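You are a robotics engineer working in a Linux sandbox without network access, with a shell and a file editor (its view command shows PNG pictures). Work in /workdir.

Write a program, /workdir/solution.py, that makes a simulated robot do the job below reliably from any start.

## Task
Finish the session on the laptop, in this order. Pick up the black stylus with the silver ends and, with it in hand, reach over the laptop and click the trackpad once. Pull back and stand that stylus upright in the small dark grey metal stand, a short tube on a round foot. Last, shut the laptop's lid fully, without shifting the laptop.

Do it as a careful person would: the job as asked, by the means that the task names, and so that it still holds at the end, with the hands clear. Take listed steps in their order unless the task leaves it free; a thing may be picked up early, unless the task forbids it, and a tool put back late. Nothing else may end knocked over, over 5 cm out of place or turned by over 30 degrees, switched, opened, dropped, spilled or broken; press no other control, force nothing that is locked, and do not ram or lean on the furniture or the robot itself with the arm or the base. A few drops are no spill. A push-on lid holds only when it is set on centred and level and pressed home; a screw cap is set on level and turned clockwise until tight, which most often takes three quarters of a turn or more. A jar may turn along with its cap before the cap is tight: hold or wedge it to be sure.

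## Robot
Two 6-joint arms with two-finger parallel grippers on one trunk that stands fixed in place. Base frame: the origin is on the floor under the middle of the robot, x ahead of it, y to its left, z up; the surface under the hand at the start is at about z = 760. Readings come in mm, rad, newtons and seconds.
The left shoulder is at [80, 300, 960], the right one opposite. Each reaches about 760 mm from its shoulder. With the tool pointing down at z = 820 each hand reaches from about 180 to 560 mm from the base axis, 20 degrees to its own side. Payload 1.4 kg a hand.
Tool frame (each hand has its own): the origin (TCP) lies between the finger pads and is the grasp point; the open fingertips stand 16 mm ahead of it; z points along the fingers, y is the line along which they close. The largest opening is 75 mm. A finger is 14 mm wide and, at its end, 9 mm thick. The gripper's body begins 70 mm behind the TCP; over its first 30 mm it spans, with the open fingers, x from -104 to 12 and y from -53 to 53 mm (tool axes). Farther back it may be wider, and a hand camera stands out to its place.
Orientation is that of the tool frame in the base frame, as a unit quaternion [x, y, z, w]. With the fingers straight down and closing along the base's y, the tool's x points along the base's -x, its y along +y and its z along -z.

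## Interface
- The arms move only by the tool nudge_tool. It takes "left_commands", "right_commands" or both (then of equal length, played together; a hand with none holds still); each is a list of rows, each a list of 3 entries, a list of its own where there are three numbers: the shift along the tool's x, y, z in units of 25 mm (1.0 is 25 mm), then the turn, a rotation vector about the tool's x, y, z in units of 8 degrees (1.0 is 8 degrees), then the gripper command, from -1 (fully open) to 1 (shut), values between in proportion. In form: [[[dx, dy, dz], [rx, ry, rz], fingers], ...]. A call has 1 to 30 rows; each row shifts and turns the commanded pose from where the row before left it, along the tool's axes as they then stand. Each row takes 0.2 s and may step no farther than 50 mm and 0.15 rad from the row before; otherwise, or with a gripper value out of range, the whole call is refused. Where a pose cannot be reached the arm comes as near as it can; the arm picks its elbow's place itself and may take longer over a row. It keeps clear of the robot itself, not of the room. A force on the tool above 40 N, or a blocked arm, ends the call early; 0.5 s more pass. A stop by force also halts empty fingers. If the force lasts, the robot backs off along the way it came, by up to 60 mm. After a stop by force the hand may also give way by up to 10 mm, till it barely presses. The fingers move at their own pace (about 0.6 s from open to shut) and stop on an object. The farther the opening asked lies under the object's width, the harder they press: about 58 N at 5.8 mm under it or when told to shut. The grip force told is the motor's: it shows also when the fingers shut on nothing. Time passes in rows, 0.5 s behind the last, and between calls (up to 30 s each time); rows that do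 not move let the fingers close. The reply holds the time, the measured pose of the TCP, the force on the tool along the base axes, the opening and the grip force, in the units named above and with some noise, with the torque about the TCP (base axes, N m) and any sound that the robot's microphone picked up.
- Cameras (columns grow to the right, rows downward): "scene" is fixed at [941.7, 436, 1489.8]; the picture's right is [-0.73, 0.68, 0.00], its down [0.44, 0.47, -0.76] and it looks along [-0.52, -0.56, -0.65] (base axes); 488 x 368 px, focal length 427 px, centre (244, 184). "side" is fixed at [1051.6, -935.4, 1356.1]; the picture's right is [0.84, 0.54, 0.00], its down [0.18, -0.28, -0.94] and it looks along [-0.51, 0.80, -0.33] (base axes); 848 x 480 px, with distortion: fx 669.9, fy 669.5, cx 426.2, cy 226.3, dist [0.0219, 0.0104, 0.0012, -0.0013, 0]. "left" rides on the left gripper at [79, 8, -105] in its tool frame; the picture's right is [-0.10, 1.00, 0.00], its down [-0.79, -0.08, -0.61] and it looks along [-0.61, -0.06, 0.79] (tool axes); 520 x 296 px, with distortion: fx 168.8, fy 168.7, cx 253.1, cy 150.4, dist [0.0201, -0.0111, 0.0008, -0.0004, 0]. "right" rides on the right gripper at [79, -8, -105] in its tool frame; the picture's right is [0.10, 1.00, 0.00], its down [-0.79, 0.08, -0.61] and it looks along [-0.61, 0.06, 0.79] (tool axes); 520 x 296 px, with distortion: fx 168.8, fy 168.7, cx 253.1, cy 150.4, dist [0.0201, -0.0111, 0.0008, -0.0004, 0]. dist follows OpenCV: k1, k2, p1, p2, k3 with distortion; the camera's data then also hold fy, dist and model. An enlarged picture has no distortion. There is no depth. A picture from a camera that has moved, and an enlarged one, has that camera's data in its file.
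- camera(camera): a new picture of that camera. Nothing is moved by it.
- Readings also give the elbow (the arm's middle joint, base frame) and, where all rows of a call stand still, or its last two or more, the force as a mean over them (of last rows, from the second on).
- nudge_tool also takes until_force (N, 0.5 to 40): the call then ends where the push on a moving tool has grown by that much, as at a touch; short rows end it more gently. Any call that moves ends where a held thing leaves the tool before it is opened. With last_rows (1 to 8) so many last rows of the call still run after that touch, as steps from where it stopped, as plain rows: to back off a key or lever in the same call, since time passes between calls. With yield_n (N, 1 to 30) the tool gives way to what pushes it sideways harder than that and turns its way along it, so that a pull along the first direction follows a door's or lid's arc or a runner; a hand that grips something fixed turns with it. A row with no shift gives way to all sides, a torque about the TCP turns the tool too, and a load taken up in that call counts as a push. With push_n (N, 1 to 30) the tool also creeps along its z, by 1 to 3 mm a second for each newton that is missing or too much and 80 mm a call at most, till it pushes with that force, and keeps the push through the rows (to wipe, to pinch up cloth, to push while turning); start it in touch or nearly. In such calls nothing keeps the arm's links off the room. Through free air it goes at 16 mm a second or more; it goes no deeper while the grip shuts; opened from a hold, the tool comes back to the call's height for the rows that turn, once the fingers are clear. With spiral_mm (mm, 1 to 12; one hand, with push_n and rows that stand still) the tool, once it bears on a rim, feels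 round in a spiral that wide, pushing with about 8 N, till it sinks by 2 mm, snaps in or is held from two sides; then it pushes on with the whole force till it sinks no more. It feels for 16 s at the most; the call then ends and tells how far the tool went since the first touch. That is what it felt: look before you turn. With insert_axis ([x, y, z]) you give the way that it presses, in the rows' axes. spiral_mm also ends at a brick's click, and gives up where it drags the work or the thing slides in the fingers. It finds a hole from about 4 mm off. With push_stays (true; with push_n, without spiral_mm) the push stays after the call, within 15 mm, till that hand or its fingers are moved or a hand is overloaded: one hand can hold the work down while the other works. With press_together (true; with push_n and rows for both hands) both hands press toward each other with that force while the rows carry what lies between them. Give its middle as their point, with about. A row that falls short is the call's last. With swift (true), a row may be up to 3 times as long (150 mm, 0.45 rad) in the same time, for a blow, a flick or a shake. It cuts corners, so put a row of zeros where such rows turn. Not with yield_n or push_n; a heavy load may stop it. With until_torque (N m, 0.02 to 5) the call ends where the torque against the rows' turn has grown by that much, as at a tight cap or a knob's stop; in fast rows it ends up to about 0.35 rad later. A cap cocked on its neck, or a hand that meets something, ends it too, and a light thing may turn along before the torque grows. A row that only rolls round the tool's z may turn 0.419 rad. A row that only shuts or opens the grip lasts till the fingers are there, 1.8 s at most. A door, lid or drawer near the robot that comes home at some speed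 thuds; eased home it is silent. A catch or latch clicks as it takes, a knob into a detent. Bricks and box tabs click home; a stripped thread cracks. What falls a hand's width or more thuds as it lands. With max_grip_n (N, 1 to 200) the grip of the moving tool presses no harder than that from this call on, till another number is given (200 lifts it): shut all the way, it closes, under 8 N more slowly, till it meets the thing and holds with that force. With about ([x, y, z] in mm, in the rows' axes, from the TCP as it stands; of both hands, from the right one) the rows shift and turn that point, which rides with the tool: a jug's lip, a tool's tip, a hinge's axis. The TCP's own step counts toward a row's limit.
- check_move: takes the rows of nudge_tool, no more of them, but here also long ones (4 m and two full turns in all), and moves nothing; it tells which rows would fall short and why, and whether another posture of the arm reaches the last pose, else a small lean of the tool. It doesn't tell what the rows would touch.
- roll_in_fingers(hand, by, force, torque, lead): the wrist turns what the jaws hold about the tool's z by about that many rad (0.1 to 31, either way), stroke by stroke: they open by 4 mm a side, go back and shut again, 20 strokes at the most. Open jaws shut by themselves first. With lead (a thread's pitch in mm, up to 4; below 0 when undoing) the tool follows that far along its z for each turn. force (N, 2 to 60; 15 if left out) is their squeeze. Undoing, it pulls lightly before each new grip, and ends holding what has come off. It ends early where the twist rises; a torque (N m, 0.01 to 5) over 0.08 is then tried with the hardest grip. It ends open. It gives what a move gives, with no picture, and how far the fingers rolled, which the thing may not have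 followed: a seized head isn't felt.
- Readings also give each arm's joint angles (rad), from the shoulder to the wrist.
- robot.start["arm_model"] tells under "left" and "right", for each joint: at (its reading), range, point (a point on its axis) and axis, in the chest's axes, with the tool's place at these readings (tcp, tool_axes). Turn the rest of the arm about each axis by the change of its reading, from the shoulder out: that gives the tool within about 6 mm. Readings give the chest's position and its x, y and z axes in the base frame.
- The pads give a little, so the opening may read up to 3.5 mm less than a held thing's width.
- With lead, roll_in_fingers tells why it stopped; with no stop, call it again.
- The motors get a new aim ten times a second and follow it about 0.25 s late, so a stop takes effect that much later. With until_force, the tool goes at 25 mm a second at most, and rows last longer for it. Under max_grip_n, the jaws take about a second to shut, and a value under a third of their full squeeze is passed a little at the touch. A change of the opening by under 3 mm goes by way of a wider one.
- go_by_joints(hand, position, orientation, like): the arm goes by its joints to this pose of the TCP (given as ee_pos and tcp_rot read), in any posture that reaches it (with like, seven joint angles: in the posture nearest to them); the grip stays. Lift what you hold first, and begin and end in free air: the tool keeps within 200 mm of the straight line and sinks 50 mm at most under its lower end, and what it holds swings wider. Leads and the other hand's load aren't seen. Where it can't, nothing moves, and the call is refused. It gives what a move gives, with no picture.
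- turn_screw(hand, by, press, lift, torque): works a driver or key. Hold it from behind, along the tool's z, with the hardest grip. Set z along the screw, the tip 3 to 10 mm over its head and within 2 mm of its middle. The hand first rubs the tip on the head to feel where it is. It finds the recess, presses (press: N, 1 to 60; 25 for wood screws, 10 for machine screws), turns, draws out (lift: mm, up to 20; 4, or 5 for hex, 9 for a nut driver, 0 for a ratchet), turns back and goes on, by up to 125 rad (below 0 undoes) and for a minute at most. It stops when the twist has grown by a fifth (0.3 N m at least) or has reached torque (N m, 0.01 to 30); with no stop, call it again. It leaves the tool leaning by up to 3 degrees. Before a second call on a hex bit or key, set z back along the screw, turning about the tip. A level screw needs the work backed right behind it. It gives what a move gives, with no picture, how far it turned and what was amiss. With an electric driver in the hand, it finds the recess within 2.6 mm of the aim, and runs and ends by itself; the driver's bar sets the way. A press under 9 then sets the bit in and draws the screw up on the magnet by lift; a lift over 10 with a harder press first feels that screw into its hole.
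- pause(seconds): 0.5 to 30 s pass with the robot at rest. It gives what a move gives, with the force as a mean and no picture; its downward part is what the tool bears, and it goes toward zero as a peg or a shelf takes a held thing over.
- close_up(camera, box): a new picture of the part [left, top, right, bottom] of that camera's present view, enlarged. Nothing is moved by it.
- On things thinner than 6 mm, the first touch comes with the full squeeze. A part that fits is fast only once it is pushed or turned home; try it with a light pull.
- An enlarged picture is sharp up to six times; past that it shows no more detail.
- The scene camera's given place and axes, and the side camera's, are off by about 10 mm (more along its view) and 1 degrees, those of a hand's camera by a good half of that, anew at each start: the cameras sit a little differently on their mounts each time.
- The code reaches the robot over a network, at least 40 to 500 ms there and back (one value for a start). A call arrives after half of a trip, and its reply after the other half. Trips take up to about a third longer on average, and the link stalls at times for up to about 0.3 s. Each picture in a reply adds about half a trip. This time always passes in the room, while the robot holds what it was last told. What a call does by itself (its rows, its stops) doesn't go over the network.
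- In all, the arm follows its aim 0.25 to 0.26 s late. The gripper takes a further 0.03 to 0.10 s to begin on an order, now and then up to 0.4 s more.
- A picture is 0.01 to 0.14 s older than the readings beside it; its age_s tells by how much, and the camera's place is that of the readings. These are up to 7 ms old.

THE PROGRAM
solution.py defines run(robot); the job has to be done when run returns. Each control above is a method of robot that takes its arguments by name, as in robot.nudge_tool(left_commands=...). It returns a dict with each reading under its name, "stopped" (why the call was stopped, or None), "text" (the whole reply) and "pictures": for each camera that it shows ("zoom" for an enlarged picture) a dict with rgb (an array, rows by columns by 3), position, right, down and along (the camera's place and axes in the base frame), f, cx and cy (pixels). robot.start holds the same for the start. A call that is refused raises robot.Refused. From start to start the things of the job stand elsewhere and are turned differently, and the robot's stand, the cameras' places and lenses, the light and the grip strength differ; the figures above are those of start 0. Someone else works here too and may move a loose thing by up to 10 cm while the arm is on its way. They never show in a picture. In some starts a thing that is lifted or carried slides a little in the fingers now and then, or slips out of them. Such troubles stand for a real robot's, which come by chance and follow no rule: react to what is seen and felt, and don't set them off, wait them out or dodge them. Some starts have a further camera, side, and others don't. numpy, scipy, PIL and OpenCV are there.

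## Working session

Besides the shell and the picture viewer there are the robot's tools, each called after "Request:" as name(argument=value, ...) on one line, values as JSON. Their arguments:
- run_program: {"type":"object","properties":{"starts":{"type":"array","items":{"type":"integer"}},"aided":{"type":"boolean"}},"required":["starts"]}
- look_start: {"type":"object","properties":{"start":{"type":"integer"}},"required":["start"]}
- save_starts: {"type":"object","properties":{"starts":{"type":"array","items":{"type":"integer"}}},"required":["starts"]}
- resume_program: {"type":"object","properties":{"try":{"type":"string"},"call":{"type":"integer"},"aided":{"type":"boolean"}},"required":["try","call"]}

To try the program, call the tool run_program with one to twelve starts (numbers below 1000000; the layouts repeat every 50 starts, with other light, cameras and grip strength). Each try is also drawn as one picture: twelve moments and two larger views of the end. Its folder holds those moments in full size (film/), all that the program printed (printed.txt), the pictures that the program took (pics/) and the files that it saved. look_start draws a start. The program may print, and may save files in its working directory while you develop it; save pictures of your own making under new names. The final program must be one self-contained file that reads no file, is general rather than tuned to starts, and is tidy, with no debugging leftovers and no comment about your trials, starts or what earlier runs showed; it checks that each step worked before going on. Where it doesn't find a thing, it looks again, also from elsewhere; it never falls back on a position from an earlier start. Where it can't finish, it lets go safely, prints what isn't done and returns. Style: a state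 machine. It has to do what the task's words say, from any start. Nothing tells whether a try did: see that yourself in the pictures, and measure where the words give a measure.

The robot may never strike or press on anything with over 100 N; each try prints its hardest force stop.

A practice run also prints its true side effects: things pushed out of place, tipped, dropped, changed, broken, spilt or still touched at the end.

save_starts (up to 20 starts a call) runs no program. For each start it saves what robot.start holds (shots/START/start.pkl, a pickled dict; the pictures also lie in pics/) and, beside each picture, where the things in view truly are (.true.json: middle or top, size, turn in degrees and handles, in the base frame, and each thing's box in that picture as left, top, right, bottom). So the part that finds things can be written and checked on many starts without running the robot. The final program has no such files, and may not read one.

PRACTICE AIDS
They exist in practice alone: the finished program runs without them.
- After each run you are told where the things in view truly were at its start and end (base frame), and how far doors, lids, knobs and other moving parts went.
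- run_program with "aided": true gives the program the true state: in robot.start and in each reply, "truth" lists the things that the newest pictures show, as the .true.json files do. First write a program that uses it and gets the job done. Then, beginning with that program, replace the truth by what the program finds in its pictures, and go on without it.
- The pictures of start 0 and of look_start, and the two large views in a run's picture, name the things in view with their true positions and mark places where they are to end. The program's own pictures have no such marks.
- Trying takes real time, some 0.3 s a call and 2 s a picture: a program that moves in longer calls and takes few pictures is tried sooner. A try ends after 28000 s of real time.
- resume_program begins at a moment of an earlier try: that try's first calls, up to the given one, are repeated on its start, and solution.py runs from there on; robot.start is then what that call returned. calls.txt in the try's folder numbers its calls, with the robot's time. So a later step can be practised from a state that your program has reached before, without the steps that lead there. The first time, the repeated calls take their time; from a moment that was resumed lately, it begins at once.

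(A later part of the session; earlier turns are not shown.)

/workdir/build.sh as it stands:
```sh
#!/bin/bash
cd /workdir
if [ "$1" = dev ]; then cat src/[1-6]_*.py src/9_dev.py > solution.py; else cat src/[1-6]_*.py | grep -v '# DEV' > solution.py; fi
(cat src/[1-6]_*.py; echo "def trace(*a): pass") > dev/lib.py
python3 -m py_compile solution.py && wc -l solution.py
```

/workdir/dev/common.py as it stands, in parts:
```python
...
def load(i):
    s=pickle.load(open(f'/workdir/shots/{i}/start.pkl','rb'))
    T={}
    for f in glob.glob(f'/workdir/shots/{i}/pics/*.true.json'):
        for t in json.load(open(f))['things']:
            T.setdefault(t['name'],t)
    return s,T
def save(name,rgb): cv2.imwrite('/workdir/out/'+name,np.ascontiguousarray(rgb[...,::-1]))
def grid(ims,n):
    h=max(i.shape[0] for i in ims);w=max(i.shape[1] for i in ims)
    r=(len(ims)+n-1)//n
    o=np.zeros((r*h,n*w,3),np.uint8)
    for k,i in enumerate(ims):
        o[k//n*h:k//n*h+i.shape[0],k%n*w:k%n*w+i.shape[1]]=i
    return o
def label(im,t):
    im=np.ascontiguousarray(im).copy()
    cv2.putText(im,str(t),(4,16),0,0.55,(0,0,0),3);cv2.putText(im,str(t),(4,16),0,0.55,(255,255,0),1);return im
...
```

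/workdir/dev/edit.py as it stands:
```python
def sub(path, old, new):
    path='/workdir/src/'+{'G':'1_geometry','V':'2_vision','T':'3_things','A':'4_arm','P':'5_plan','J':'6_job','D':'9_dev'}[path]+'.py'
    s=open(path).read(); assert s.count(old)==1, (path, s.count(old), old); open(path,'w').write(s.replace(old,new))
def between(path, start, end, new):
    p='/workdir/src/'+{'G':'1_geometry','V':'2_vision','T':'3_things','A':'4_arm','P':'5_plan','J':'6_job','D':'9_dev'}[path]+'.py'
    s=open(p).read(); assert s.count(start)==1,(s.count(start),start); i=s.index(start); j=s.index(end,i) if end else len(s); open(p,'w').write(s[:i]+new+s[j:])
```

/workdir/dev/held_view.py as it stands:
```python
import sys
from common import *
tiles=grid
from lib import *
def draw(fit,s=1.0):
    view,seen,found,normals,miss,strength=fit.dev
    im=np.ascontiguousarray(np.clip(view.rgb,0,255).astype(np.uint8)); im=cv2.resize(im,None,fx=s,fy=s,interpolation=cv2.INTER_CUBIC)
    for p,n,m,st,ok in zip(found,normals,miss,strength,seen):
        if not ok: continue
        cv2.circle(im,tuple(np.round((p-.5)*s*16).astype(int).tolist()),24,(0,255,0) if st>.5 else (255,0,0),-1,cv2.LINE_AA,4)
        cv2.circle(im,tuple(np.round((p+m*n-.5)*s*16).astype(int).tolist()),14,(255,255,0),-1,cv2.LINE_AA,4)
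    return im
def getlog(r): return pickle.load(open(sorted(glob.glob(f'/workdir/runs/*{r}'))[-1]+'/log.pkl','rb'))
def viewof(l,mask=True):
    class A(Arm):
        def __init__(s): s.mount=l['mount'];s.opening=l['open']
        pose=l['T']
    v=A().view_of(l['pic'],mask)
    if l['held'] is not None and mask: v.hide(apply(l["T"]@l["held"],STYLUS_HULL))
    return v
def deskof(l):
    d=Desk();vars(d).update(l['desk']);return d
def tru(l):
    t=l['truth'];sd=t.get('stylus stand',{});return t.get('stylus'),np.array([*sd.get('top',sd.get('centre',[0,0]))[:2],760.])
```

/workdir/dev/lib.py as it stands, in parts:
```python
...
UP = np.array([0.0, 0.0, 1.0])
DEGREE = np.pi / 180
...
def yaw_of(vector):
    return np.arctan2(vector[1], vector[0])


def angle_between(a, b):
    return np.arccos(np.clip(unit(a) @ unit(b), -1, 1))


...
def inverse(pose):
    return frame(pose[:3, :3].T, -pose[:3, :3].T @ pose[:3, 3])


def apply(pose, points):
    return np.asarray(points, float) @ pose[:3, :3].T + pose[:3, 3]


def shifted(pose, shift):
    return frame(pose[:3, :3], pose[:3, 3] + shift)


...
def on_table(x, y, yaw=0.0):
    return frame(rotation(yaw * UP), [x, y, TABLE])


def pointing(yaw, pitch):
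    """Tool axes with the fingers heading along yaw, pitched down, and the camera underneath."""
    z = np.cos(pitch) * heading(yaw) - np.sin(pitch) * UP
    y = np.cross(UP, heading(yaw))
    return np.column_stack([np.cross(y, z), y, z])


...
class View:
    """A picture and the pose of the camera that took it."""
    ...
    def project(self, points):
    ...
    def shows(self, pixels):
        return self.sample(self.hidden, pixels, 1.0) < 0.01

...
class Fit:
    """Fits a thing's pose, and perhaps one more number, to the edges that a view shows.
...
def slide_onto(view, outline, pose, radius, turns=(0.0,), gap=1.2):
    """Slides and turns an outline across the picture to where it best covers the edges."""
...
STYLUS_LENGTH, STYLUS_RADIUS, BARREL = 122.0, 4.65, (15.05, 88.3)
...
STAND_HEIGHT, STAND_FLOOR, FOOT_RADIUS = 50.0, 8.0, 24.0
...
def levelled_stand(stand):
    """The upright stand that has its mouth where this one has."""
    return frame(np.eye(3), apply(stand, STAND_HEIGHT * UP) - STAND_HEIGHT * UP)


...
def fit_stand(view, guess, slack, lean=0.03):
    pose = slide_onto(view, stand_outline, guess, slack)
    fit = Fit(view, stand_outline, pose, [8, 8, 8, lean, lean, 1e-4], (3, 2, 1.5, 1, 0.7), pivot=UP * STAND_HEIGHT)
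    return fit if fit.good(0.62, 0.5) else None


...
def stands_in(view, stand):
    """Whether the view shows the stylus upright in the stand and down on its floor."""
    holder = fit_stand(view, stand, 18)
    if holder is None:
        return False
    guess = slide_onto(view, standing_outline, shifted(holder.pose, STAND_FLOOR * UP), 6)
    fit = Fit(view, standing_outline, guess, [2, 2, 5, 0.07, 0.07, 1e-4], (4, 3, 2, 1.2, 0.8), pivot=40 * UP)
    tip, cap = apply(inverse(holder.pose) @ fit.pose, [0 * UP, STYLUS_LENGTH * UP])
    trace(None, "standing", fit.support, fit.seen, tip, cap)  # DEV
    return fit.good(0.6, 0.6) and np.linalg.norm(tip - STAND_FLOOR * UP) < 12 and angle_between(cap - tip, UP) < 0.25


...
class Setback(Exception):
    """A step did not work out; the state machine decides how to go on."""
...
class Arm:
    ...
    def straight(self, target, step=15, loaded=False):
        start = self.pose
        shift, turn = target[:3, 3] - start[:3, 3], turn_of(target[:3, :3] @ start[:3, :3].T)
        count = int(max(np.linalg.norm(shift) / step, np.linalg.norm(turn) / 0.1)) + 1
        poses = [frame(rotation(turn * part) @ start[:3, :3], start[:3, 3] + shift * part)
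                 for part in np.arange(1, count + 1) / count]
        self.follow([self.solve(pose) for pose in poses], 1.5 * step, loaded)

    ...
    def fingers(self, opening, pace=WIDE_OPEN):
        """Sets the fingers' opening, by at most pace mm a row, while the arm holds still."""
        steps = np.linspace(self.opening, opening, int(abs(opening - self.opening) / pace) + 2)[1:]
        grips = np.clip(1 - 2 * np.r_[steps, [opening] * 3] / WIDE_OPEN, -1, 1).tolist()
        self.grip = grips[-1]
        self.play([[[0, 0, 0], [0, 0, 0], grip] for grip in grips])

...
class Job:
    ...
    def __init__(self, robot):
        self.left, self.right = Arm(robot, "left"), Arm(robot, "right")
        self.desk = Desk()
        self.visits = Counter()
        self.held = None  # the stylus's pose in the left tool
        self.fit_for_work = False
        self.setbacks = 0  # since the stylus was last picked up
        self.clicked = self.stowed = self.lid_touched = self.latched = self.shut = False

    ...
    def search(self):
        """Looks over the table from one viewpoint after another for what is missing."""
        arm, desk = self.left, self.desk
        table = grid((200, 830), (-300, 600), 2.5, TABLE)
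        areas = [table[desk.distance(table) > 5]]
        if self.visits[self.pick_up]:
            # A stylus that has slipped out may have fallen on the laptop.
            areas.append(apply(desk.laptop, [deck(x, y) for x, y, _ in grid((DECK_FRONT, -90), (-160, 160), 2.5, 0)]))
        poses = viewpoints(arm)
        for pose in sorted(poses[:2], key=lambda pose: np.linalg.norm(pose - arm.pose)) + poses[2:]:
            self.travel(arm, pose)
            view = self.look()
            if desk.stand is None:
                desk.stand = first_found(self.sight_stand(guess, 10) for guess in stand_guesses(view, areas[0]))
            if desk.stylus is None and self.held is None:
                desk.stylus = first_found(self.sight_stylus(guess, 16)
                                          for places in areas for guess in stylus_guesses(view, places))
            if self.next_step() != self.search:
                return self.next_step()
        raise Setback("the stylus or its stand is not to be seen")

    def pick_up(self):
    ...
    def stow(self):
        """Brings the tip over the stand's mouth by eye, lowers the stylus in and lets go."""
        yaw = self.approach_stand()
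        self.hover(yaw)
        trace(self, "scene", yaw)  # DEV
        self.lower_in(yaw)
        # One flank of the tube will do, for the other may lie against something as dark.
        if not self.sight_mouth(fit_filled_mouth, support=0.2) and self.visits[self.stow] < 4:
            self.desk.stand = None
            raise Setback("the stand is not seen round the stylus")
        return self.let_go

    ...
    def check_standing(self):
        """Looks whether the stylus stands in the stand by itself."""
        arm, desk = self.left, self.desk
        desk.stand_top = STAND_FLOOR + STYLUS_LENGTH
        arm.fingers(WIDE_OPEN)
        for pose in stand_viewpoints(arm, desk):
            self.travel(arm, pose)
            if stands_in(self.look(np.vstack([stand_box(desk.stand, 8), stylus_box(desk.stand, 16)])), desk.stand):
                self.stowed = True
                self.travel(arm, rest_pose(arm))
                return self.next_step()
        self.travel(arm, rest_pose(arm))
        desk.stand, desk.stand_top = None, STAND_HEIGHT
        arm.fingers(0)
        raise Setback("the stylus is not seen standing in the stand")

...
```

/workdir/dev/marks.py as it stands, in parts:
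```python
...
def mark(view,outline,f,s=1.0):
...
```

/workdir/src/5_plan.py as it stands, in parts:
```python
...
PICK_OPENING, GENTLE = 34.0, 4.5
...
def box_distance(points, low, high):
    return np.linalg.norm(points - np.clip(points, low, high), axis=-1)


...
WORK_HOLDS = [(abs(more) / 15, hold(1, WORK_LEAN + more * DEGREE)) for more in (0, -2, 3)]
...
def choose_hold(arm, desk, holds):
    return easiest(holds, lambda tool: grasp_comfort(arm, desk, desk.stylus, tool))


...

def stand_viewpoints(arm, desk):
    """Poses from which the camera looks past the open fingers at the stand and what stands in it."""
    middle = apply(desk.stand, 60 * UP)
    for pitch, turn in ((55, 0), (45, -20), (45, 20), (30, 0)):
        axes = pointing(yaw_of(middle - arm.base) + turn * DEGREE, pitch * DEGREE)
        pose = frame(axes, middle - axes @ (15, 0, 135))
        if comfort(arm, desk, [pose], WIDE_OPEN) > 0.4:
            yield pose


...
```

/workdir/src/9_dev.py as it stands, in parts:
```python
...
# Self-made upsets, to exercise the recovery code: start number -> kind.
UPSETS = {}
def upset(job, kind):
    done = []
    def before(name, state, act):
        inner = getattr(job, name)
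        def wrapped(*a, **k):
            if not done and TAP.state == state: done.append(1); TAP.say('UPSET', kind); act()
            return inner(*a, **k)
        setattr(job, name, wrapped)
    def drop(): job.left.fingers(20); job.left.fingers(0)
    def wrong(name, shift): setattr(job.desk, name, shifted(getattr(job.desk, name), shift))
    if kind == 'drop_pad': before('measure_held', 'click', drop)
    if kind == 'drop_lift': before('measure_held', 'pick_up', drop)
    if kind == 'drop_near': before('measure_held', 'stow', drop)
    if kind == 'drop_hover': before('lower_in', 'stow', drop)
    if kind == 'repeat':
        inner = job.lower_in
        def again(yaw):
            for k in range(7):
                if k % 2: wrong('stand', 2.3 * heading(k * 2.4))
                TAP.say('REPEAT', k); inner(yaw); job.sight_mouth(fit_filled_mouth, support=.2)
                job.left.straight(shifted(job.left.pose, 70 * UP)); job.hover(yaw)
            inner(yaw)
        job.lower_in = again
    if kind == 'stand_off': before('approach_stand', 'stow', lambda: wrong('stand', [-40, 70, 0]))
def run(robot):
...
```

View /workdir/runs/031_start41/film.png

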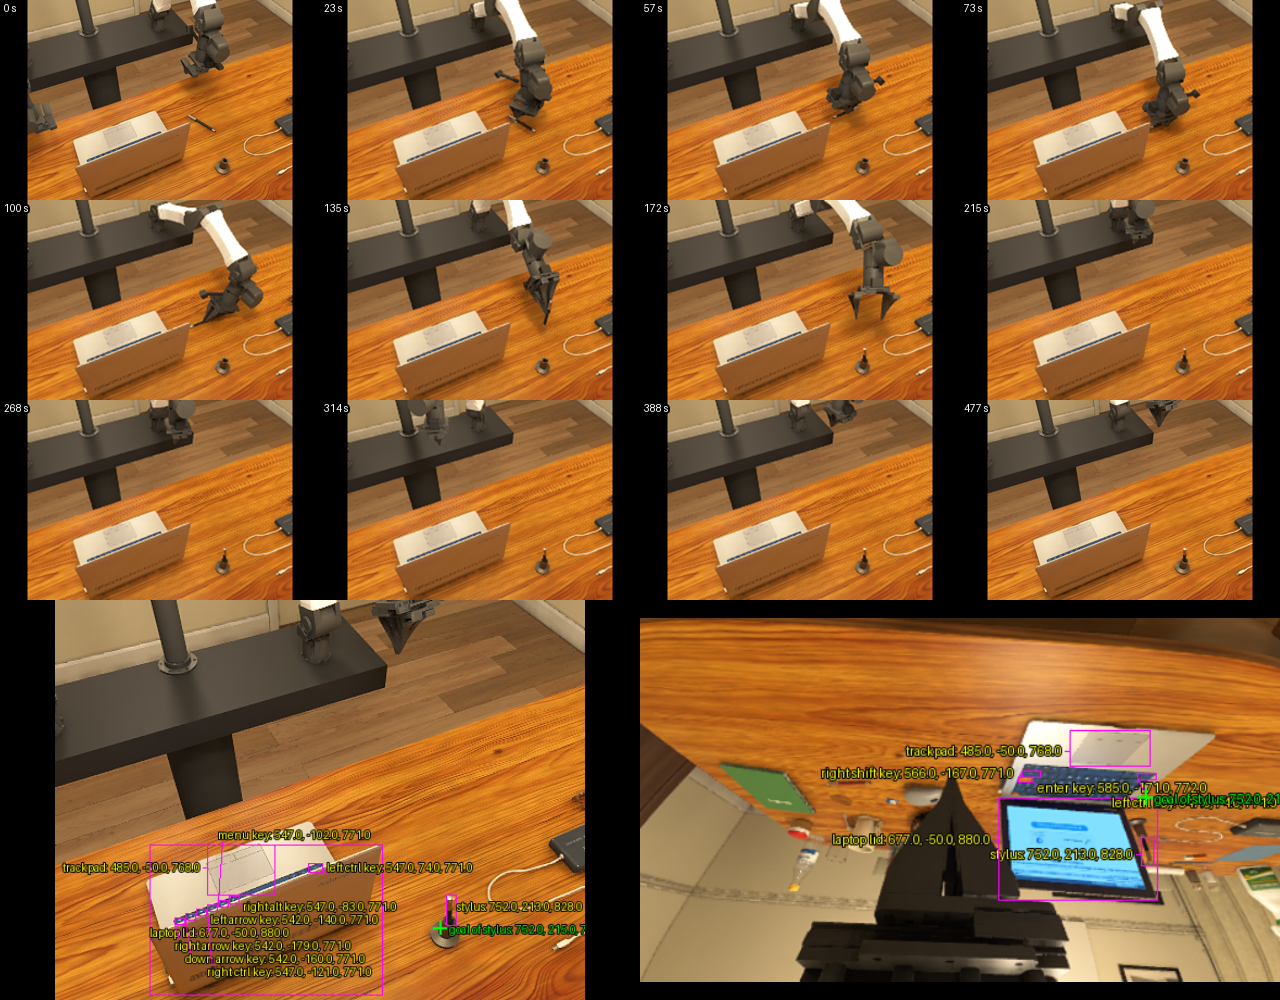

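```bash
cd /workdir/dev; cat > c41.py <<'E'
import json,cv2,numpy as np
from common import *
ims=[label(cv2.resize(cv2.imread(f'/workdir/runs/031_start41/pics/{n}_zoom.png')[...,::-1].copy(),(520,296),interpolation=cv2.INTER_AREA),n) for n in ('123','129','131','133')]
save('a.png',grid(ims,2))
print(open('/workdir/runs/031_start41/pics/129_zoom.json').read()[:600])
E
python3 c41.py; cat marks.py; sed -n 1,203p ../src/2_vision.py | grep -n 'class Fit' -A75
```

```text
{"position": [561.6, 312.6, 960.4], "right": [0.4748, 0.8766, 0.0793], "down": [0.0366, -0.1097, 0.9933], "along": [0.8793, -0.4686, -0.0841], "f": 379.5, "cx": 275.5, "cy": 336.5, "age_s": 0.082}
import sys; sys.path.insert(0,'/workdir/dev')
from held_view import *
import lib
def mark(view,outline,f,s=1.0):
    e=moved(outline(apply(inverse(f.pose),view.eye),f.extra),f.pose)
    seen,found,normals,scale,strength=search_edges(view,e,1.0)
    im=np.ascontiguousarray(np.clip(view.rgb,0,255).astype(np.uint8));P=view.project(e[:,:3])
    for p,q,n,ok,st,sc in zip(P,found,normals,seen,strength,scale):
        if not ok: continue
        good=abs((p-q)@n)<max(1.2,.3*sc)
        cv2.circle(im,tuple(np.round((p-.5)*16).astype(int).tolist()),28,(0,255,0) if st>.6 and good else (255,255,0) if st>.6 else (255,0,0),-1,cv2.LINE_AA,4)
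    return im
def mouth(l,slack=8,g=None):
    v=viewof(l);g=l['desk']['stand'] if g is None else g
    return v,Fit(v,stand_outline,slide_onto(v,stand_outline,g,slack,gap=.8),[5,5,5,.02,.02,1e-4],(2,1.5,1,.7,.5),pivot=50*UP)
if __name__=='__main__':
    ims=[]
    L=getlog('027_start110');l=L[39];v=viewof(l)
    f=Fit(v,laptop_outline,l['desk']['laptop'],[15,15,15,.04,.04,.04,.02],(20,14,9,5,3,2),l['desk']['opened'],deck(-80,0));print(f.support,f.seen)
    ims.append(label(mark(v,laptop_outline,f),'110 p39'))
    for r,idx in(('027_start130',(28,43,63)),('027_start102',(25,28))):
        L=getlog(r)
        for i in idx:
            v,f=mouth(L[i],5 if i in(43,63) else 8);ims.append(label(mark(v,stand_outline,f),'%s p%d %.2f'%(r[-3:],i,f.support)))
    save('a.png',tiles([cv2.resize(i,(520,296),interpolation=cv2.INTER_AREA) for i in ims],3))
118:class Fit:
119-    """Fits a thing's pose, and perhaps one more number, to the edges that a view shows.
120-
121-    outline(eye, extra) gives the thing's edge samples in its own frame. spread is how far the
122-    first guess may be off: shifts along the thing's axes, turns about them at the point pivot,
123-    then the extra number. Each round seeks the edges within the next of reaches. seen is the
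124-    share of the samples that are in view, support the share of those that lie on an edge.
125-    also lists further close-ups from the same place.
126-    """
127-
128-    def __init__(self, view, outline, pose, spread, reaches, extra=0.0, pivot=(0.0, 0.0, 0.0), also=()):
129-        views, spread = [view, *also], np.array(spread, float)
130-        state = np.zeros(len(spread))
131-
132-        def placed(x):
133-            return pose @ shifted(about(np.array(pivot), rotation(x[3:6])), x[:3]), extra + x[6:].sum()
134-
135-        def edges(x):
136-            where, number = placed(x)
137-            return moved(outline(eye, number), where)
138-
139-        def misses(x):
140-            points = edges(x)[:, :3]
141-            return np.sum((np.vstack([each.project(points) for each in views]) - found) * normals, 1)
142-
143-        for reach in reaches:
144-            eye = apply(inverse(placed(state)[0]), view.eye)
145-            searches = [search_edges(each, edges(state), reach) for each in views]
146-            seen, found, normals, scale, strength = (np.concatenate(part) for part in zip(*searches))
147-            miss = misses(state)
148-            slopes = np.column_stack([(misses(state + 1e-3 * spread * axis) - miss) / 1e-3
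149-                                      for axis in np.eye(len(spread))])
150-            step = np.zeros(len(spread))
151-            for width in (0.8, 0.5, 0.3, 0.25):
152-                tolerance = np.maximum(width * reach * scale, 0.7)
153-                weight = strength / (1 + ((miss + slopes @ step) / tolerance) ** 2) ** 2 / (2 * tolerance) ** 2
154-                step = -np.linalg.solve(slopes.T @ (weight[:, None] * slopes) + np.eye(len(spread)),
155-                                        slopes.T @ (weight * miss) + state / spread)
156-            state = state + step * spread
157-        agrees = strength * (np.abs(misses(state)) < np.maximum(1.2, 0.3 * scale))
158-        self.pose, self.extra = placed(state)
159-        self.seen = seen.reshape(len(views), -1).any(0).mean()
160-        self.support = agrees.sum() / max(seen.sum(), 1)
161-        self.dev = (view, seen, found, normals, misses(state), strength)  # DEV
162-
163-    def good(self, support, seen):
164-        return self.support >= support and self.seen >= seen
165-
166-
167-def contrast(view, edges, shifts, gap, cap=0.5, share=0.5):
168-    """How well edge samples lie on steps in the picture, up to 1, when moved by each of the shifts.
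169-
170-    A step counts up to cap, and the samples lose if less than share of them is in view.
171-    """
172-    points, outward, kinds = edges[:, :3] + np.array(shifts)[..., None, :], edges[:, 6:9], edges[:, 9]
173-    outer, inner = view.project(points + gap * outward), view.project(points - gap * outward)
174-    rise = view.sample(view.channels, outer) - view.sample(view.channels, inner)
175-    rise = np.clip(rise[..., np.arange(len(kinds)), kinds.astype(int)], -0.25, cap) / cap
176-    shown = view.shows(outer) & view.shows(inner)
177-    return np.sum(rise * shown, -1) / np.maximum(shown.sum(-1), share * len(kinds))
178-
179-
180-def slide_onto(view, outline, pose, radius, turns=(0.0,), gap=1.2):
181-    """Slides and turns an outline across the picture to where it best covers the edges."""
182-    edges = moved(outline(apply(inverse(pose), view.eye), 0.0), pose)
183-    middle = edges[:, :3].mean(0)
184-    sight = unit(middle - view.eye)
185-    across = unit(np.cross(sight, view.pose[:3, 1]))
186-    shifts = grid((-radius, radius), (-radius, radius), gap, 0) @ [across, np.cross(sight, across), sight]
187-    options = []
188-    for turn in turns:
189-        spin = about(middle, rotation(turn * sight))
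190-        score = contrast(view, moved(edges, spin), shifts, gap)
191-        options.append((score.max(), shifted(spin @ pose, shifts[score.argmax()])))
192-    return max(options, key=lambda option: option[0])[1]
193-
```

View /workdir/out/a.png

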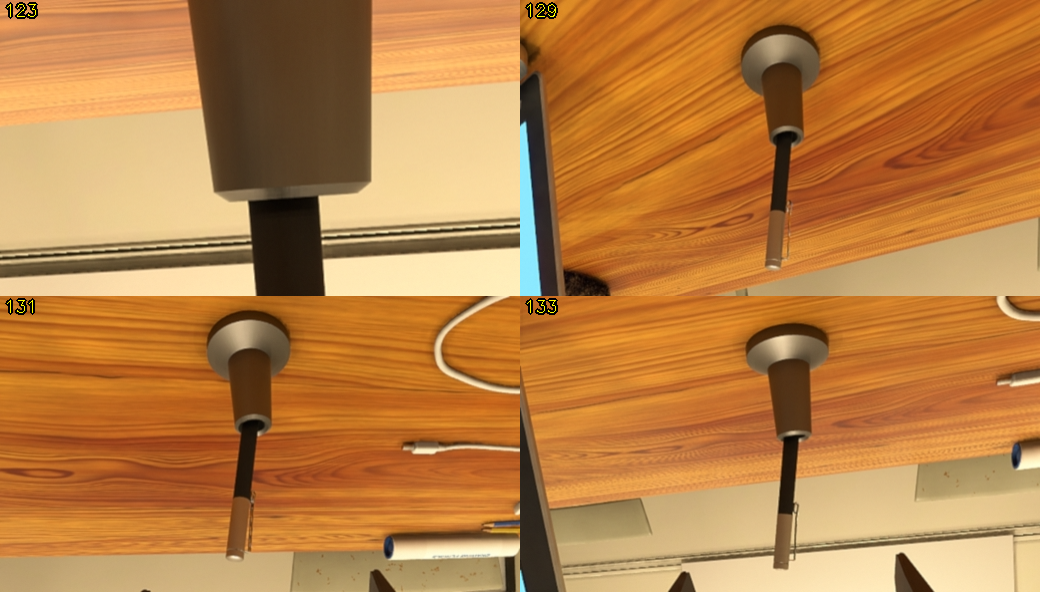

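```bash
cd /workdir/dev; cat > c41.py <<'E'
import json,cv2,numpy as np,sys
from marks import *
import lib
def pic(n):
    p=json.load(open(f'/workdir/runs/031_start41/pics/{n}_zoom.json')); p['rgb']=cv2.imread(f'/workdir/runs/031_start41/pics/{n}_zoom.png')[...,::-1].copy(); return p
def views41():
    for n in ('129','131','133'):
        v=View(pic(n)); g=slide_onto(v,stand_outline,on_table(752,215),45)
        h=Fit(v,stand_outline,g,[15,15,15,.06,.06,1e-4],(4,3,2,1.5,1,.7),pivot=UP*50)
        yield n,v,h
if __name__=='__main__':
  ims=[]
  for n,v,h in views41():
    guess = slide_onto(v, standing_outline, shifted(h.pose, STAND_FLOOR * UP), 6)
    f = Fit(v, standing_outline, guess, [2, 2, 5, 0.07, 0.07, 1e-4], (4, 3, 2, 1.2, 0.8), pivot=40 * UP)
    tip, cap = apply(inverse(h.pose) @ f.pose, [0 * UP, STYLUS_LENGTH * UP])
    h2=fit_stand(v,levelled_stand(h.pose),18)
    print(n,'holder %.2f %.2f'%(h.support,h.seen),'as run:',h2 and round(h2.support,2),'stylus %.2f %.2f'%(f.support,f.seen),tip.round(1),cap.round(1),'tipdist %.1f angle %.3f'%(np.linalg.norm(tip-8*UP),angle_between(cap-tip,UP)),stands_in(v,levelled_stand(h.pose)))
    ims+=[mark(v,stand_outline,h),mark(v,standing_outline,f)]
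  save('a.png',grid([cv2.resize(i[:, i.shape[1]//4:3*i.shape[1]//4],(260,296),interpolation=cv2.INTER_AREA) for i in ims],6) if 0 else np.hstack([cv2.resize(i[:, i.shape[1]*3//10:7*i.shape[1]//10],(250,356),interpolation=cv2.INTER_AREA) for i in ims]))
E
python3 c41.py; cd ..; grep -h standing runs/0{25,27,28,29,30}_*/trace.txt | grep -v '==' | tr -d '[]' | awk '{d=sqrt($6^2+$7^2+($8-8)^2); a=atan2(sqrt(($9-$6)^2+($10-$7)^2),$11-$8); printf "%.2f/%.0f/%.2f  ", $4,d,a}'
```

```text
129 holder 0.86 1.00 as run: 0.86 stylus 0.40 1.00 [-1.9 -2.1  7. ] [ -4.3  -6.9 128.9] tipdist 3.0 angle 0.044 False
131 holder 0.84 1.00 as run: 0.82 stylus 0.33 1.00 [-0.8 -3.   4.1] [-1.00e-01 -8.30e+00  1.26e+02] tipdist 5.0 angle 0.044 False
133 holder 0.87 1.00 as run: 0.84 stylus 0.47 1.00 [-0.5 -3.4  5. ] [ -0.9  -7.3 126.9] tipdist 4.6 angle 0.032 False
0.97/5/0.01  0.94/5/0.05  1.00/4/0.01  1.00/3/0.02  1.00/1/0.07  1.00/3/0.03  0.97/5/0.02  1.00/3/0.05  1.00/4/0.02  0.99/5/0.01  1.00/4/0.04  1.00/5/0.03  1.00/4/0.01  0.83/2/0.05  0.79/3/0.04  1.00/2/0.04  1.00/1/0.04  1.00/4/0.02  1.00/3/0.01  0.82/5/0.01  1.00/3/0.03  1.00/1/0.01  1.00/3/0.01  1.00/3/0.04  1.00/3/0.06  0.97/1/0.05  1.00/4/0.04  0.90/1/0.02  1.00/4/0.04  1.00/3/0.02  1.00/4/0.05  1.00/4/0.01  1.00/4/0.02  1.00/4/0.02  1.00/1/0.01  1.00/4/0.04  0.90/2/0.01  0.97/5/0.03  1.00/1/0.01  1.00/2/0.07  1.00/3/0.01  0.87/1/0.04  1.00/1/0.02  1.00/3/0.06  
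```

View /workdir/out/a.png

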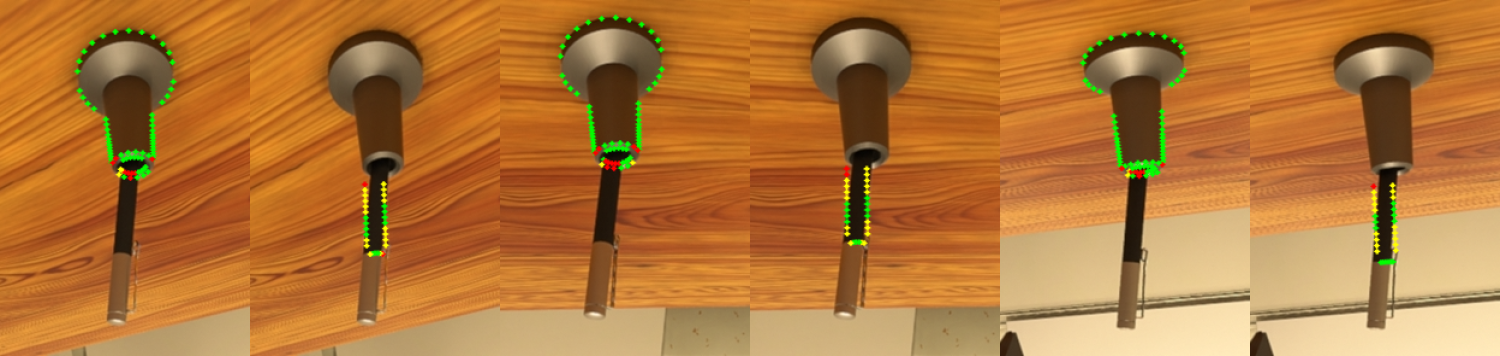

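```bash
cd /workdir; sed -n 1,75p src/5_plan.py; grep -n 'def stand_guesses' -A16 src/3_things.py; cat dev/held_view.py | head -20
```

```text
# ---------------------------------------------------------------- planning

DECK_BOX = ((DECK_FRONT, -LAPTOP_HALF_WIDTH, -20), (12, LAPTOP_HALF_WIDTH, 13))
LID_BOX = ((-LID_LENGTH, -LAPTOP_HALF_WIDTH, 3), (0, LAPTOP_HALF_WIDTH, LID_BACK))
# The stylus is pinched PINCH ahead of the TCP and GRIP_PLACE from its tip. For the work the
# fingers lean toward the tip, so that the camera clears the table when the stylus is upright.
PINCH, GRIP_PLACE, WORK_LEAN = 15.0, 64.0, 23 * DEGREE
PICK_OPENING, GENTLE = 34.0, 4.5
HOOK_OVERLAP, HOOK_SIDEWAYS = 38.0, -70.0


def box_distance(points, low, high):
    return np.linalg.norm(points - np.clip(points, low, high), axis=-1)


class Desk:
    """Where the things are believed to be; None stands for not known."""

    def __init__(self):
        self.laptop = self.stand = self.stylus = None
        self.opened = LID_OPEN
        self.stand_top = STAND_HEIGHT

    @property
    def lid(self):
        return self.laptop @ lid_frame(self.opened)

    @property
    def stylus_on_deck(self):
        if self.stylus is None:
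            return False
        x, y, _ = apply(inverse(self.laptop), middle_of(self.stylus))
        return DECK_FRONT < x < 0 and abs(y) < LAPTOP_HALF_WIDTH

    def distance(self, points):
        """How far each point is from the laptop and the stand."""
        gaps = [np.full(len(points), np.inf)]
        if self.laptop is not None:
            gaps += [box_distance(apply(inverse(self.laptop), points), *DECK_BOX),
                     box_distance(apply(inverse(self.lid), points), *LID_BOX)]
        if self.stand is not None:
            x, y, z = apply(inverse(self.stand), points).T
            section = np.column_stack([np.hypot(x, y), z])
            gaps += [box_distance(section, (0, -20), size) for size in ((FOOT_RADIUS, 12), (12, self.stand_top))]
        return np.min(gaps, axis=0)


def clearance(arm, desk, joints, opening):
    """The least gap between the arm, taken as a set of balls, and what is on the desk."""
    elbow, fourth, wrist, fifth, pose = skeleton(joints, arm.base)
    fingers = [(x, side * (opening / 2 + y), z, radius)
               for x, y, z, radius in ((0, 3, 10, 7), (-1, 5, -4, 9), (-8, 9, -22, 12), (-20, 14, -44, 18))
               for side in (1, -1)]
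    body = [(x, y, -80, 22) for x in (-84, -46, -8) for y in (-34, 0, 34)]
    hand = np.array(fingers + body + [(82, 0, -110, 22), (35, 0, -125, 20), (-44, 0, -125, 36)])
    links = [wrist - 35 * fifth, wrist + 35 * fifth] + [fourth + part * (elbow - fourth) for part in (0, 0.3, 0.6)]
    centres = np.vstack([apply(pose, hand[:, :3]), links])
    radii = np.r_[hand[:, 3], np.full(len(links), 38)]
    # The fingers may come down to whatever the stylus lies on.
    over_table = (centres[:, 2] - TABLE - radii)[len(fingers):]
    from_things = (desk.distance(centres) - radii)[len(fingers) if desk.stylus_on_deck else 0:]
    return min(over_table.min(), from_things.min())


def comfort(arm, desk, poses, opening):
    """From 1 where the arm has ample room at all of these poses, down to 0 where it has none."""
    leeway = min(arm.leeway(pose) for pose in poses) / 0.25
    if leeway <= 0:
        return 0.0
    return min(1.0, leeway, *(clearance(arm, desk, arm.solve(pose), opening) / 18 for pose in poses))


def easiest(options, rate, floor=0.25):
    """Of (cost, option) pairs, the option whose rating less its cost is best; None if none will do."""
    best, best_score = None, -np.inf
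217:def stand_guesses(view, places):
218-    """Poses on these places at which the stand's outline matches best."""
219-    places = places[view.shows(view.project(places + 35 * UP))]
220-    scores = np.zeros(len(places))
221-    # Places that lie near each other show the stand from about the same side.
222-    _, patches = np.unique(places // 60, axis=0, return_inverse=True)
223-    for patch in np.unique(patches):
224-        members = patches.ravel() == patch
225-        edges = stand_outline(view.eye - places[members].mean(0))
226-        scores[members] = contrast(view, edges, places[members], gap=3.0, cap=0.15, share=0.8)
227-    return [on_table(*places[i, :2]) for i in best_apart(places, scores, 0.5, 30, 3)]
228-
229-
230-def fit_stand(view, guess, slack, lean=0.03):
231-    pose = slide_onto(view, stand_outline, guess, slack)
232-    fit = Fit(view, stand_outline, pose, [8, 8, 8, lean, lean, 1e-4], (3, 2, 1.5, 1, 0.7), pivot=UP * STAND_HEIGHT)
233-    return fit if fit.good(0.62, 0.5) else None
import sys
from common import *
tiles=grid
from lib import *
def draw(fit,s=1.0):
    view,seen,found,normals,miss,strength=fit.dev
    im=np.ascontiguousarray(np.clip(view.rgb,0,255).astype(np.uint8)); im=cv2.resize(im,None,fx=s,fy=s,interpolation=cv2.INTER_CUBIC)
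    for p,n,m,st,ok in zip(found,normals,miss,strength,seen):
        if not ok: continue
        cv2.circle(im,tuple(np.round((p-.5)*s*16).astype(int).tolist()),24,(0,255,0) if st>.5 else (255,0,0),-1,cv2.LINE_AA,4)
        cv2.circle(im,tuple(np.round((p+m*n-.5)*s*16).astype(int).tolist()),14,(255,255,0),-1,cv2.LINE_AA,4)
    return im
def getlog(r): return pickle.load(open(sorted(glob.glob(f'/workdir/runs/*{r}'))[-1]+'/log.pkl','rb'))
def viewof(l,mask=True):
    class A(Arm):
        def __init__(s): s.mount=l['mount'];s.opening=l['open']
        pose=l['T']
    v=A().view_of(l['pic'],mask)
    if l['held'] is not None and mask: v.hide(apply(l["T"]@l["held"],STYLUS_HULL))
    return v
```

```bash
cd /workdir/dev; cat > st_test.py <<'E'
import glob,pickle,sys
from c41 import *
def variant(view,holder,spread,pivot,radius):
    guess = slide_onto(view, standing_outline, shifted(holder, STAND_FLOOR * UP), radius, np.arange(-9,10,3)*DEGREE)
    f = Fit(view, standing_outline, guess, [2, 2, 5, spread, spread, 1e-4], (3, 2, 1.5, 1.2, 0.8), pivot=pivot * UP)
    tip, cap = apply(inverse(holder) @ f.pose, [0 * UP, STYLUS_LENGTH * UP])
    return f.support,f.seen,np.linalg.norm(tip-8*UP),angle_between(cap-tip,UP)
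pos=[(v,h.pose) for n,v,h in views41()]; neg=[]
for d in sorted(glob.glob('/workdir/runs/0[23][0-9]_*/log.pkl'))[-45:]:
    L=pickle.load(open(d,'rb'))
    for l in L:
        if l['cam']=='left' and l['state']=='check_standing':
            v=viewof(l);h=fit_stand(v,l['desk']['stand'],18)
            if h: pos.append((v,h.pose))
    for l in L:
        if l['cam']=='left' and l['state']=='stow' and l['desk']['stand'] is not None and len(neg)<25:
            v=viewof(l);h=fit_stand(v,l['desk']['stand'],22)
            if h and h.seen>.8 and v.shows(v.project(apply(h.pose,np.array([[0,0,60.],[0,0,70.]])))).all(): neg.append((v,h.pose)); break
print(len(pos),len(neg))
for sp,pv,r in ((.07,40,8),(.12,50,8),(.2,60,8)):
    P=np.array([variant(v,h,sp,pv,r) for v,h in pos])
    print(sp,pv,r,'41:',P[:3].round(2).tolist(),'\n   all: min support %.2f 10%% %.2f max tip %.1f max angle %.2f'%(P[:,0].min(),np.percentile(P[:,0],10),P[:,2].max(),P[:,3].max()))
    if neg:
        N=np.array([variant(v,h,sp,pv,r) for v,h in neg]); print('   empty stands: accepted',sum((N[:,0]>=.6)&(N[:,1]>=.6)&(N[:,2]<12)&(N[:,3]<.25)),'max support %.2f'%N[:,0].max())
E
python3 st_test.py
```

```text
48 9
0.07 40 8 41: [[1.0, 1.0, 4.5, 0.15], [1.0, 1.0, 6.25, 0.15], [1.0, 1.0, 4.94, 0.15]] 
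   all: min support 0.78 10% 0.97 max tip 6.3 max angle 0.15
   empty stands: accepted 0 max support 0.53
0.12 50 8 41: [[1.0, 1.0, 4.74, 0.15], [1.0, 1.0, 6.53, 0.16], [1.0, 1.0, 4.94, 0.15]] 
   all: min support 0.79 10% 0.96 max tip 6.5 max angle 0.16
   empty stands: accepted 0 max support 0.53
0.2 60 8 41: [[1.0, 1.0, 4.84, 0.15], [1.0, 1.0, 6.52, 0.16], [1.0, 1.0, 4.93, 0.15]] 
   all: min support 0.77 10% 0.96 max tip 6.5 max angle 0.16
   empty stands: accepted 0 max support 0.41
```

```bash
cd /workdir/dev; python3 - <<'E'
from edit import *
sub('T','''    guess = slide_onto(view, standing_outline, shifted(holder.pose, STAND_FLOOR * UP), 6)
    fit = Fit(view, standing_outline, guess, [2, 2, 5, 0.07, 0.07, 1e-4], (4, 3, 2, 1.2, 0.8), pivot=40 * UP)
''','''    # The bore is wider than the stylus, which leans in it.
    leans = np.arange(-9, 10, 3) * DEGREE
    guess = slide_onto(view, standing_outline, shifted(holder.pose, STAND_FLOOR * UP), 8, leans)
    fit = Fit(view, standing_outline, guess, [2, 2, 5, 0.2, 0.2, 1e-4], (3, 2, 1.5, 1.2, 0.8), pivot=60 * UP)
''')
sub('P','''        self.stand_top = STAND_HEIGHT
''','''        self.released = False  # the stylus was let go in the stand and has not turned up elsewhere
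''')
sub('P','''            gaps += [box_distance(section, (0, -20), size) for size in ((FOOT_RADIUS, 12), (12, self.stand_top))]
''','''            top = STAND_FLOOR + STYLUS_LENGTH if self.released else STAND_HEIGHT
            gaps += [box_distance(section, (0, -20), size) for size in ((FOOT_RADIUS, 12), (12, top))]
''')
sub('P','''def stand_viewpoints(arm, desk):
''','''def stand_viewpoints(arm, desk, attempt):
''')
sub('P','''        axes = pointing(yaw_of(middle - arm.base) + turn * DEGREE, pitch * DEGREE)
''','''        axes = pointing(yaw_of(middle - arm.base) + (turn + (-30, 0, 30)[attempt % 3]) * DEGREE, pitch * DEGREE)
''')
sub('J','''        raise Setback("the stylus or its stand is not to be seen")
''','''        if desk.released and desk.stand is not None:
            # The stylus lies nowhere about, so the stand is looked at again, from other sides.
            return self.check_standing
        raise Setback("the stylus or its stand is not to be seen")
''')
sub('J','''        arm, desk = self.left, self.desk
        tool = choose_hold(arm, desk, WORK_HOLDS)
''','''        arm, desk = self.left, self.desk
        desk.released = False
        tool = choose_hold(arm, desk, WORK_HOLDS)
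''')
sub('J','''        self.held = None
        arm.fingers(PICK_OPENING)
        arm.straight(shifted(arm.pose, 30 * UP''','''        self.held, self.desk.released = None, True
        arm.fingers(PICK_OPENING)
        arm.straight(shifted(arm.pose, 30 * UP''')
sub('J','''        desk.stand_top = STAND_FLOOR + STYLUS_LENGTH
''','')
sub('J','stand_viewpoints(arm, desk):','stand_viewpoints(arm, desk, self.visits[self.check_standing]):')
sub('J','''        desk.stand, desk.stand_top = None, STAND_HEIGHT
''','''        desk.stand = None
''')
sub('D','''    if kind == 'stand_off':''','''    if kind == 'blind_check':
        global stands_in
        real = stands_in
        stands_in = lambda view, stand: real(view, stand) and job.visits[job.check_standing] > 2
    if kind == 'stand_off':''')
sub('D','UPSETS = {}',"UPSETS = {141: 'blind_check', 146: 'blind_check'}")
E
cd ..; grep -n 'stand_top\|stand_viewpoints' src/*.py dev/*.py | grep -v 'dev/lib' | cut -c1-170; grep -n 'def choose_heading' -A16 src/5_plan.py; grep -n 'def route' -A32 src/5_plan.py
```

```text
src/5_plan.py:175:def stand_viewpoints(arm, desk, attempt):
src/6_job.py:213:        for pose in stand_viewpoints(arm, desk, self.visits[self.check_standing]):
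161:def choose_heading(arm, desk, held, tip, rise, attempt):
162-    """From which side the hand best brings the upright stylus's tip down to this point.
163-
164-    Each attempt prefers another side, so that the camera has another background.
165-    """
166-    def rate(yaw):
167-        poses = [upright(held, tip + height * UP, yaw) for height in (0, rise / 2, rise)]
168-        return comfort(arm, desk, poses, 2 * STYLUS_RADIUS)
169-
170-    straight_out, preferred = yaw_of(tip - arm.base), (-24, 0, 24)[attempt % 3]
171-    options = [(abs(turn - preferred) / 100, straight_out + turn * DEGREE) for turn in range(-40, 41, 8)]
172-    return easiest(options, rate, 0.15)
173-
174-
175-def stand_viewpoints(arm, desk, attempt):
176-    """Poses from which the camera looks past the open fingers at the stand and what stands in it."""
177-    middle = apply(desk.stand, 60 * UP)
92:def route(arm, desk, target, load=()):
93-    """Joint vectors that lead to target clear of the desk; load lists points held in the tool."""
94-    def room(joints):
95-        gap = clearance(arm, desk, joints, arm.opening)
96-        points = apply(tool_pose(joints, arm.base), np.vstack([FINGERTIP * UP, *load]))
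97-        return min(gap, desk.distance(points).min() - 5, points[:, 2].min() - TABLE)
98-
99-    start, goal = arm.joints, arm.solve(target)
100-    rise, drop = (arm.solve(shifted(pose, 70 * UP)) for pose in (arm.pose, target))
101-    rest = arm.solve(rest_pose(arm))
102-    needed = min(30, room(start), room(goal)) - 4
103-    for way in ([], [drop], [rise, drop], [rest], [rise, rest, drop]):
104-        stops = [start, *way, goal]
105-        if all(room(a + (b - a) * part) > needed for a, b in zip(stops, stops[1:]) for part in np.linspace(0, 1, 16)):
106-            return stops[1:]
107-    raise Setback("there is no clear way")
108-
109-
110-def hold(facing, lean, roll=0.0, place=GRIP_PLACE):
111-    """The tool's pose in the lying stylus's frame; facing 1 has the camera on the tip's side."""
112-    axes = np.array([[0, 0, -1], [0, -facing, 0], [-facing, 0, 0]]) @ rotation([roll, 0, 0]) @ rotation([0, lean, 0])
113-    return frame(axes, place * UP - PINCH * axes[:, 2])
114-
115-
116-WORK_HOLDS = [(abs(more) / 15, hold(1, WORK_LEAN + more * DEGREE)) for more in (0, -2, 3)]
117-FETCH_HOLDS = [(abs(lean) / 120 + abs(roll) / 25 + abs(place - 62) / 80,
118-                hold(facing, lean * DEGREE, roll * DEGREE, place))
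119-               for facing in (1, -1) for lean in (22, 12, 0, -12, -24, -34, -42)
120-               for roll in (0, 10, -10, 18, -18) for place in (62, 40)]
121-
122-
123-def above(grasp, height):
124-    """The pose from which the hand comes down to a grasp."""
```

```bash
cd /workdir; ./build.sh dev; cd dev; python3 mock.py 7 2>&1 | tail -2; cd ..
```

```text
1581 solution.py
Not done: more than one click was heard
```

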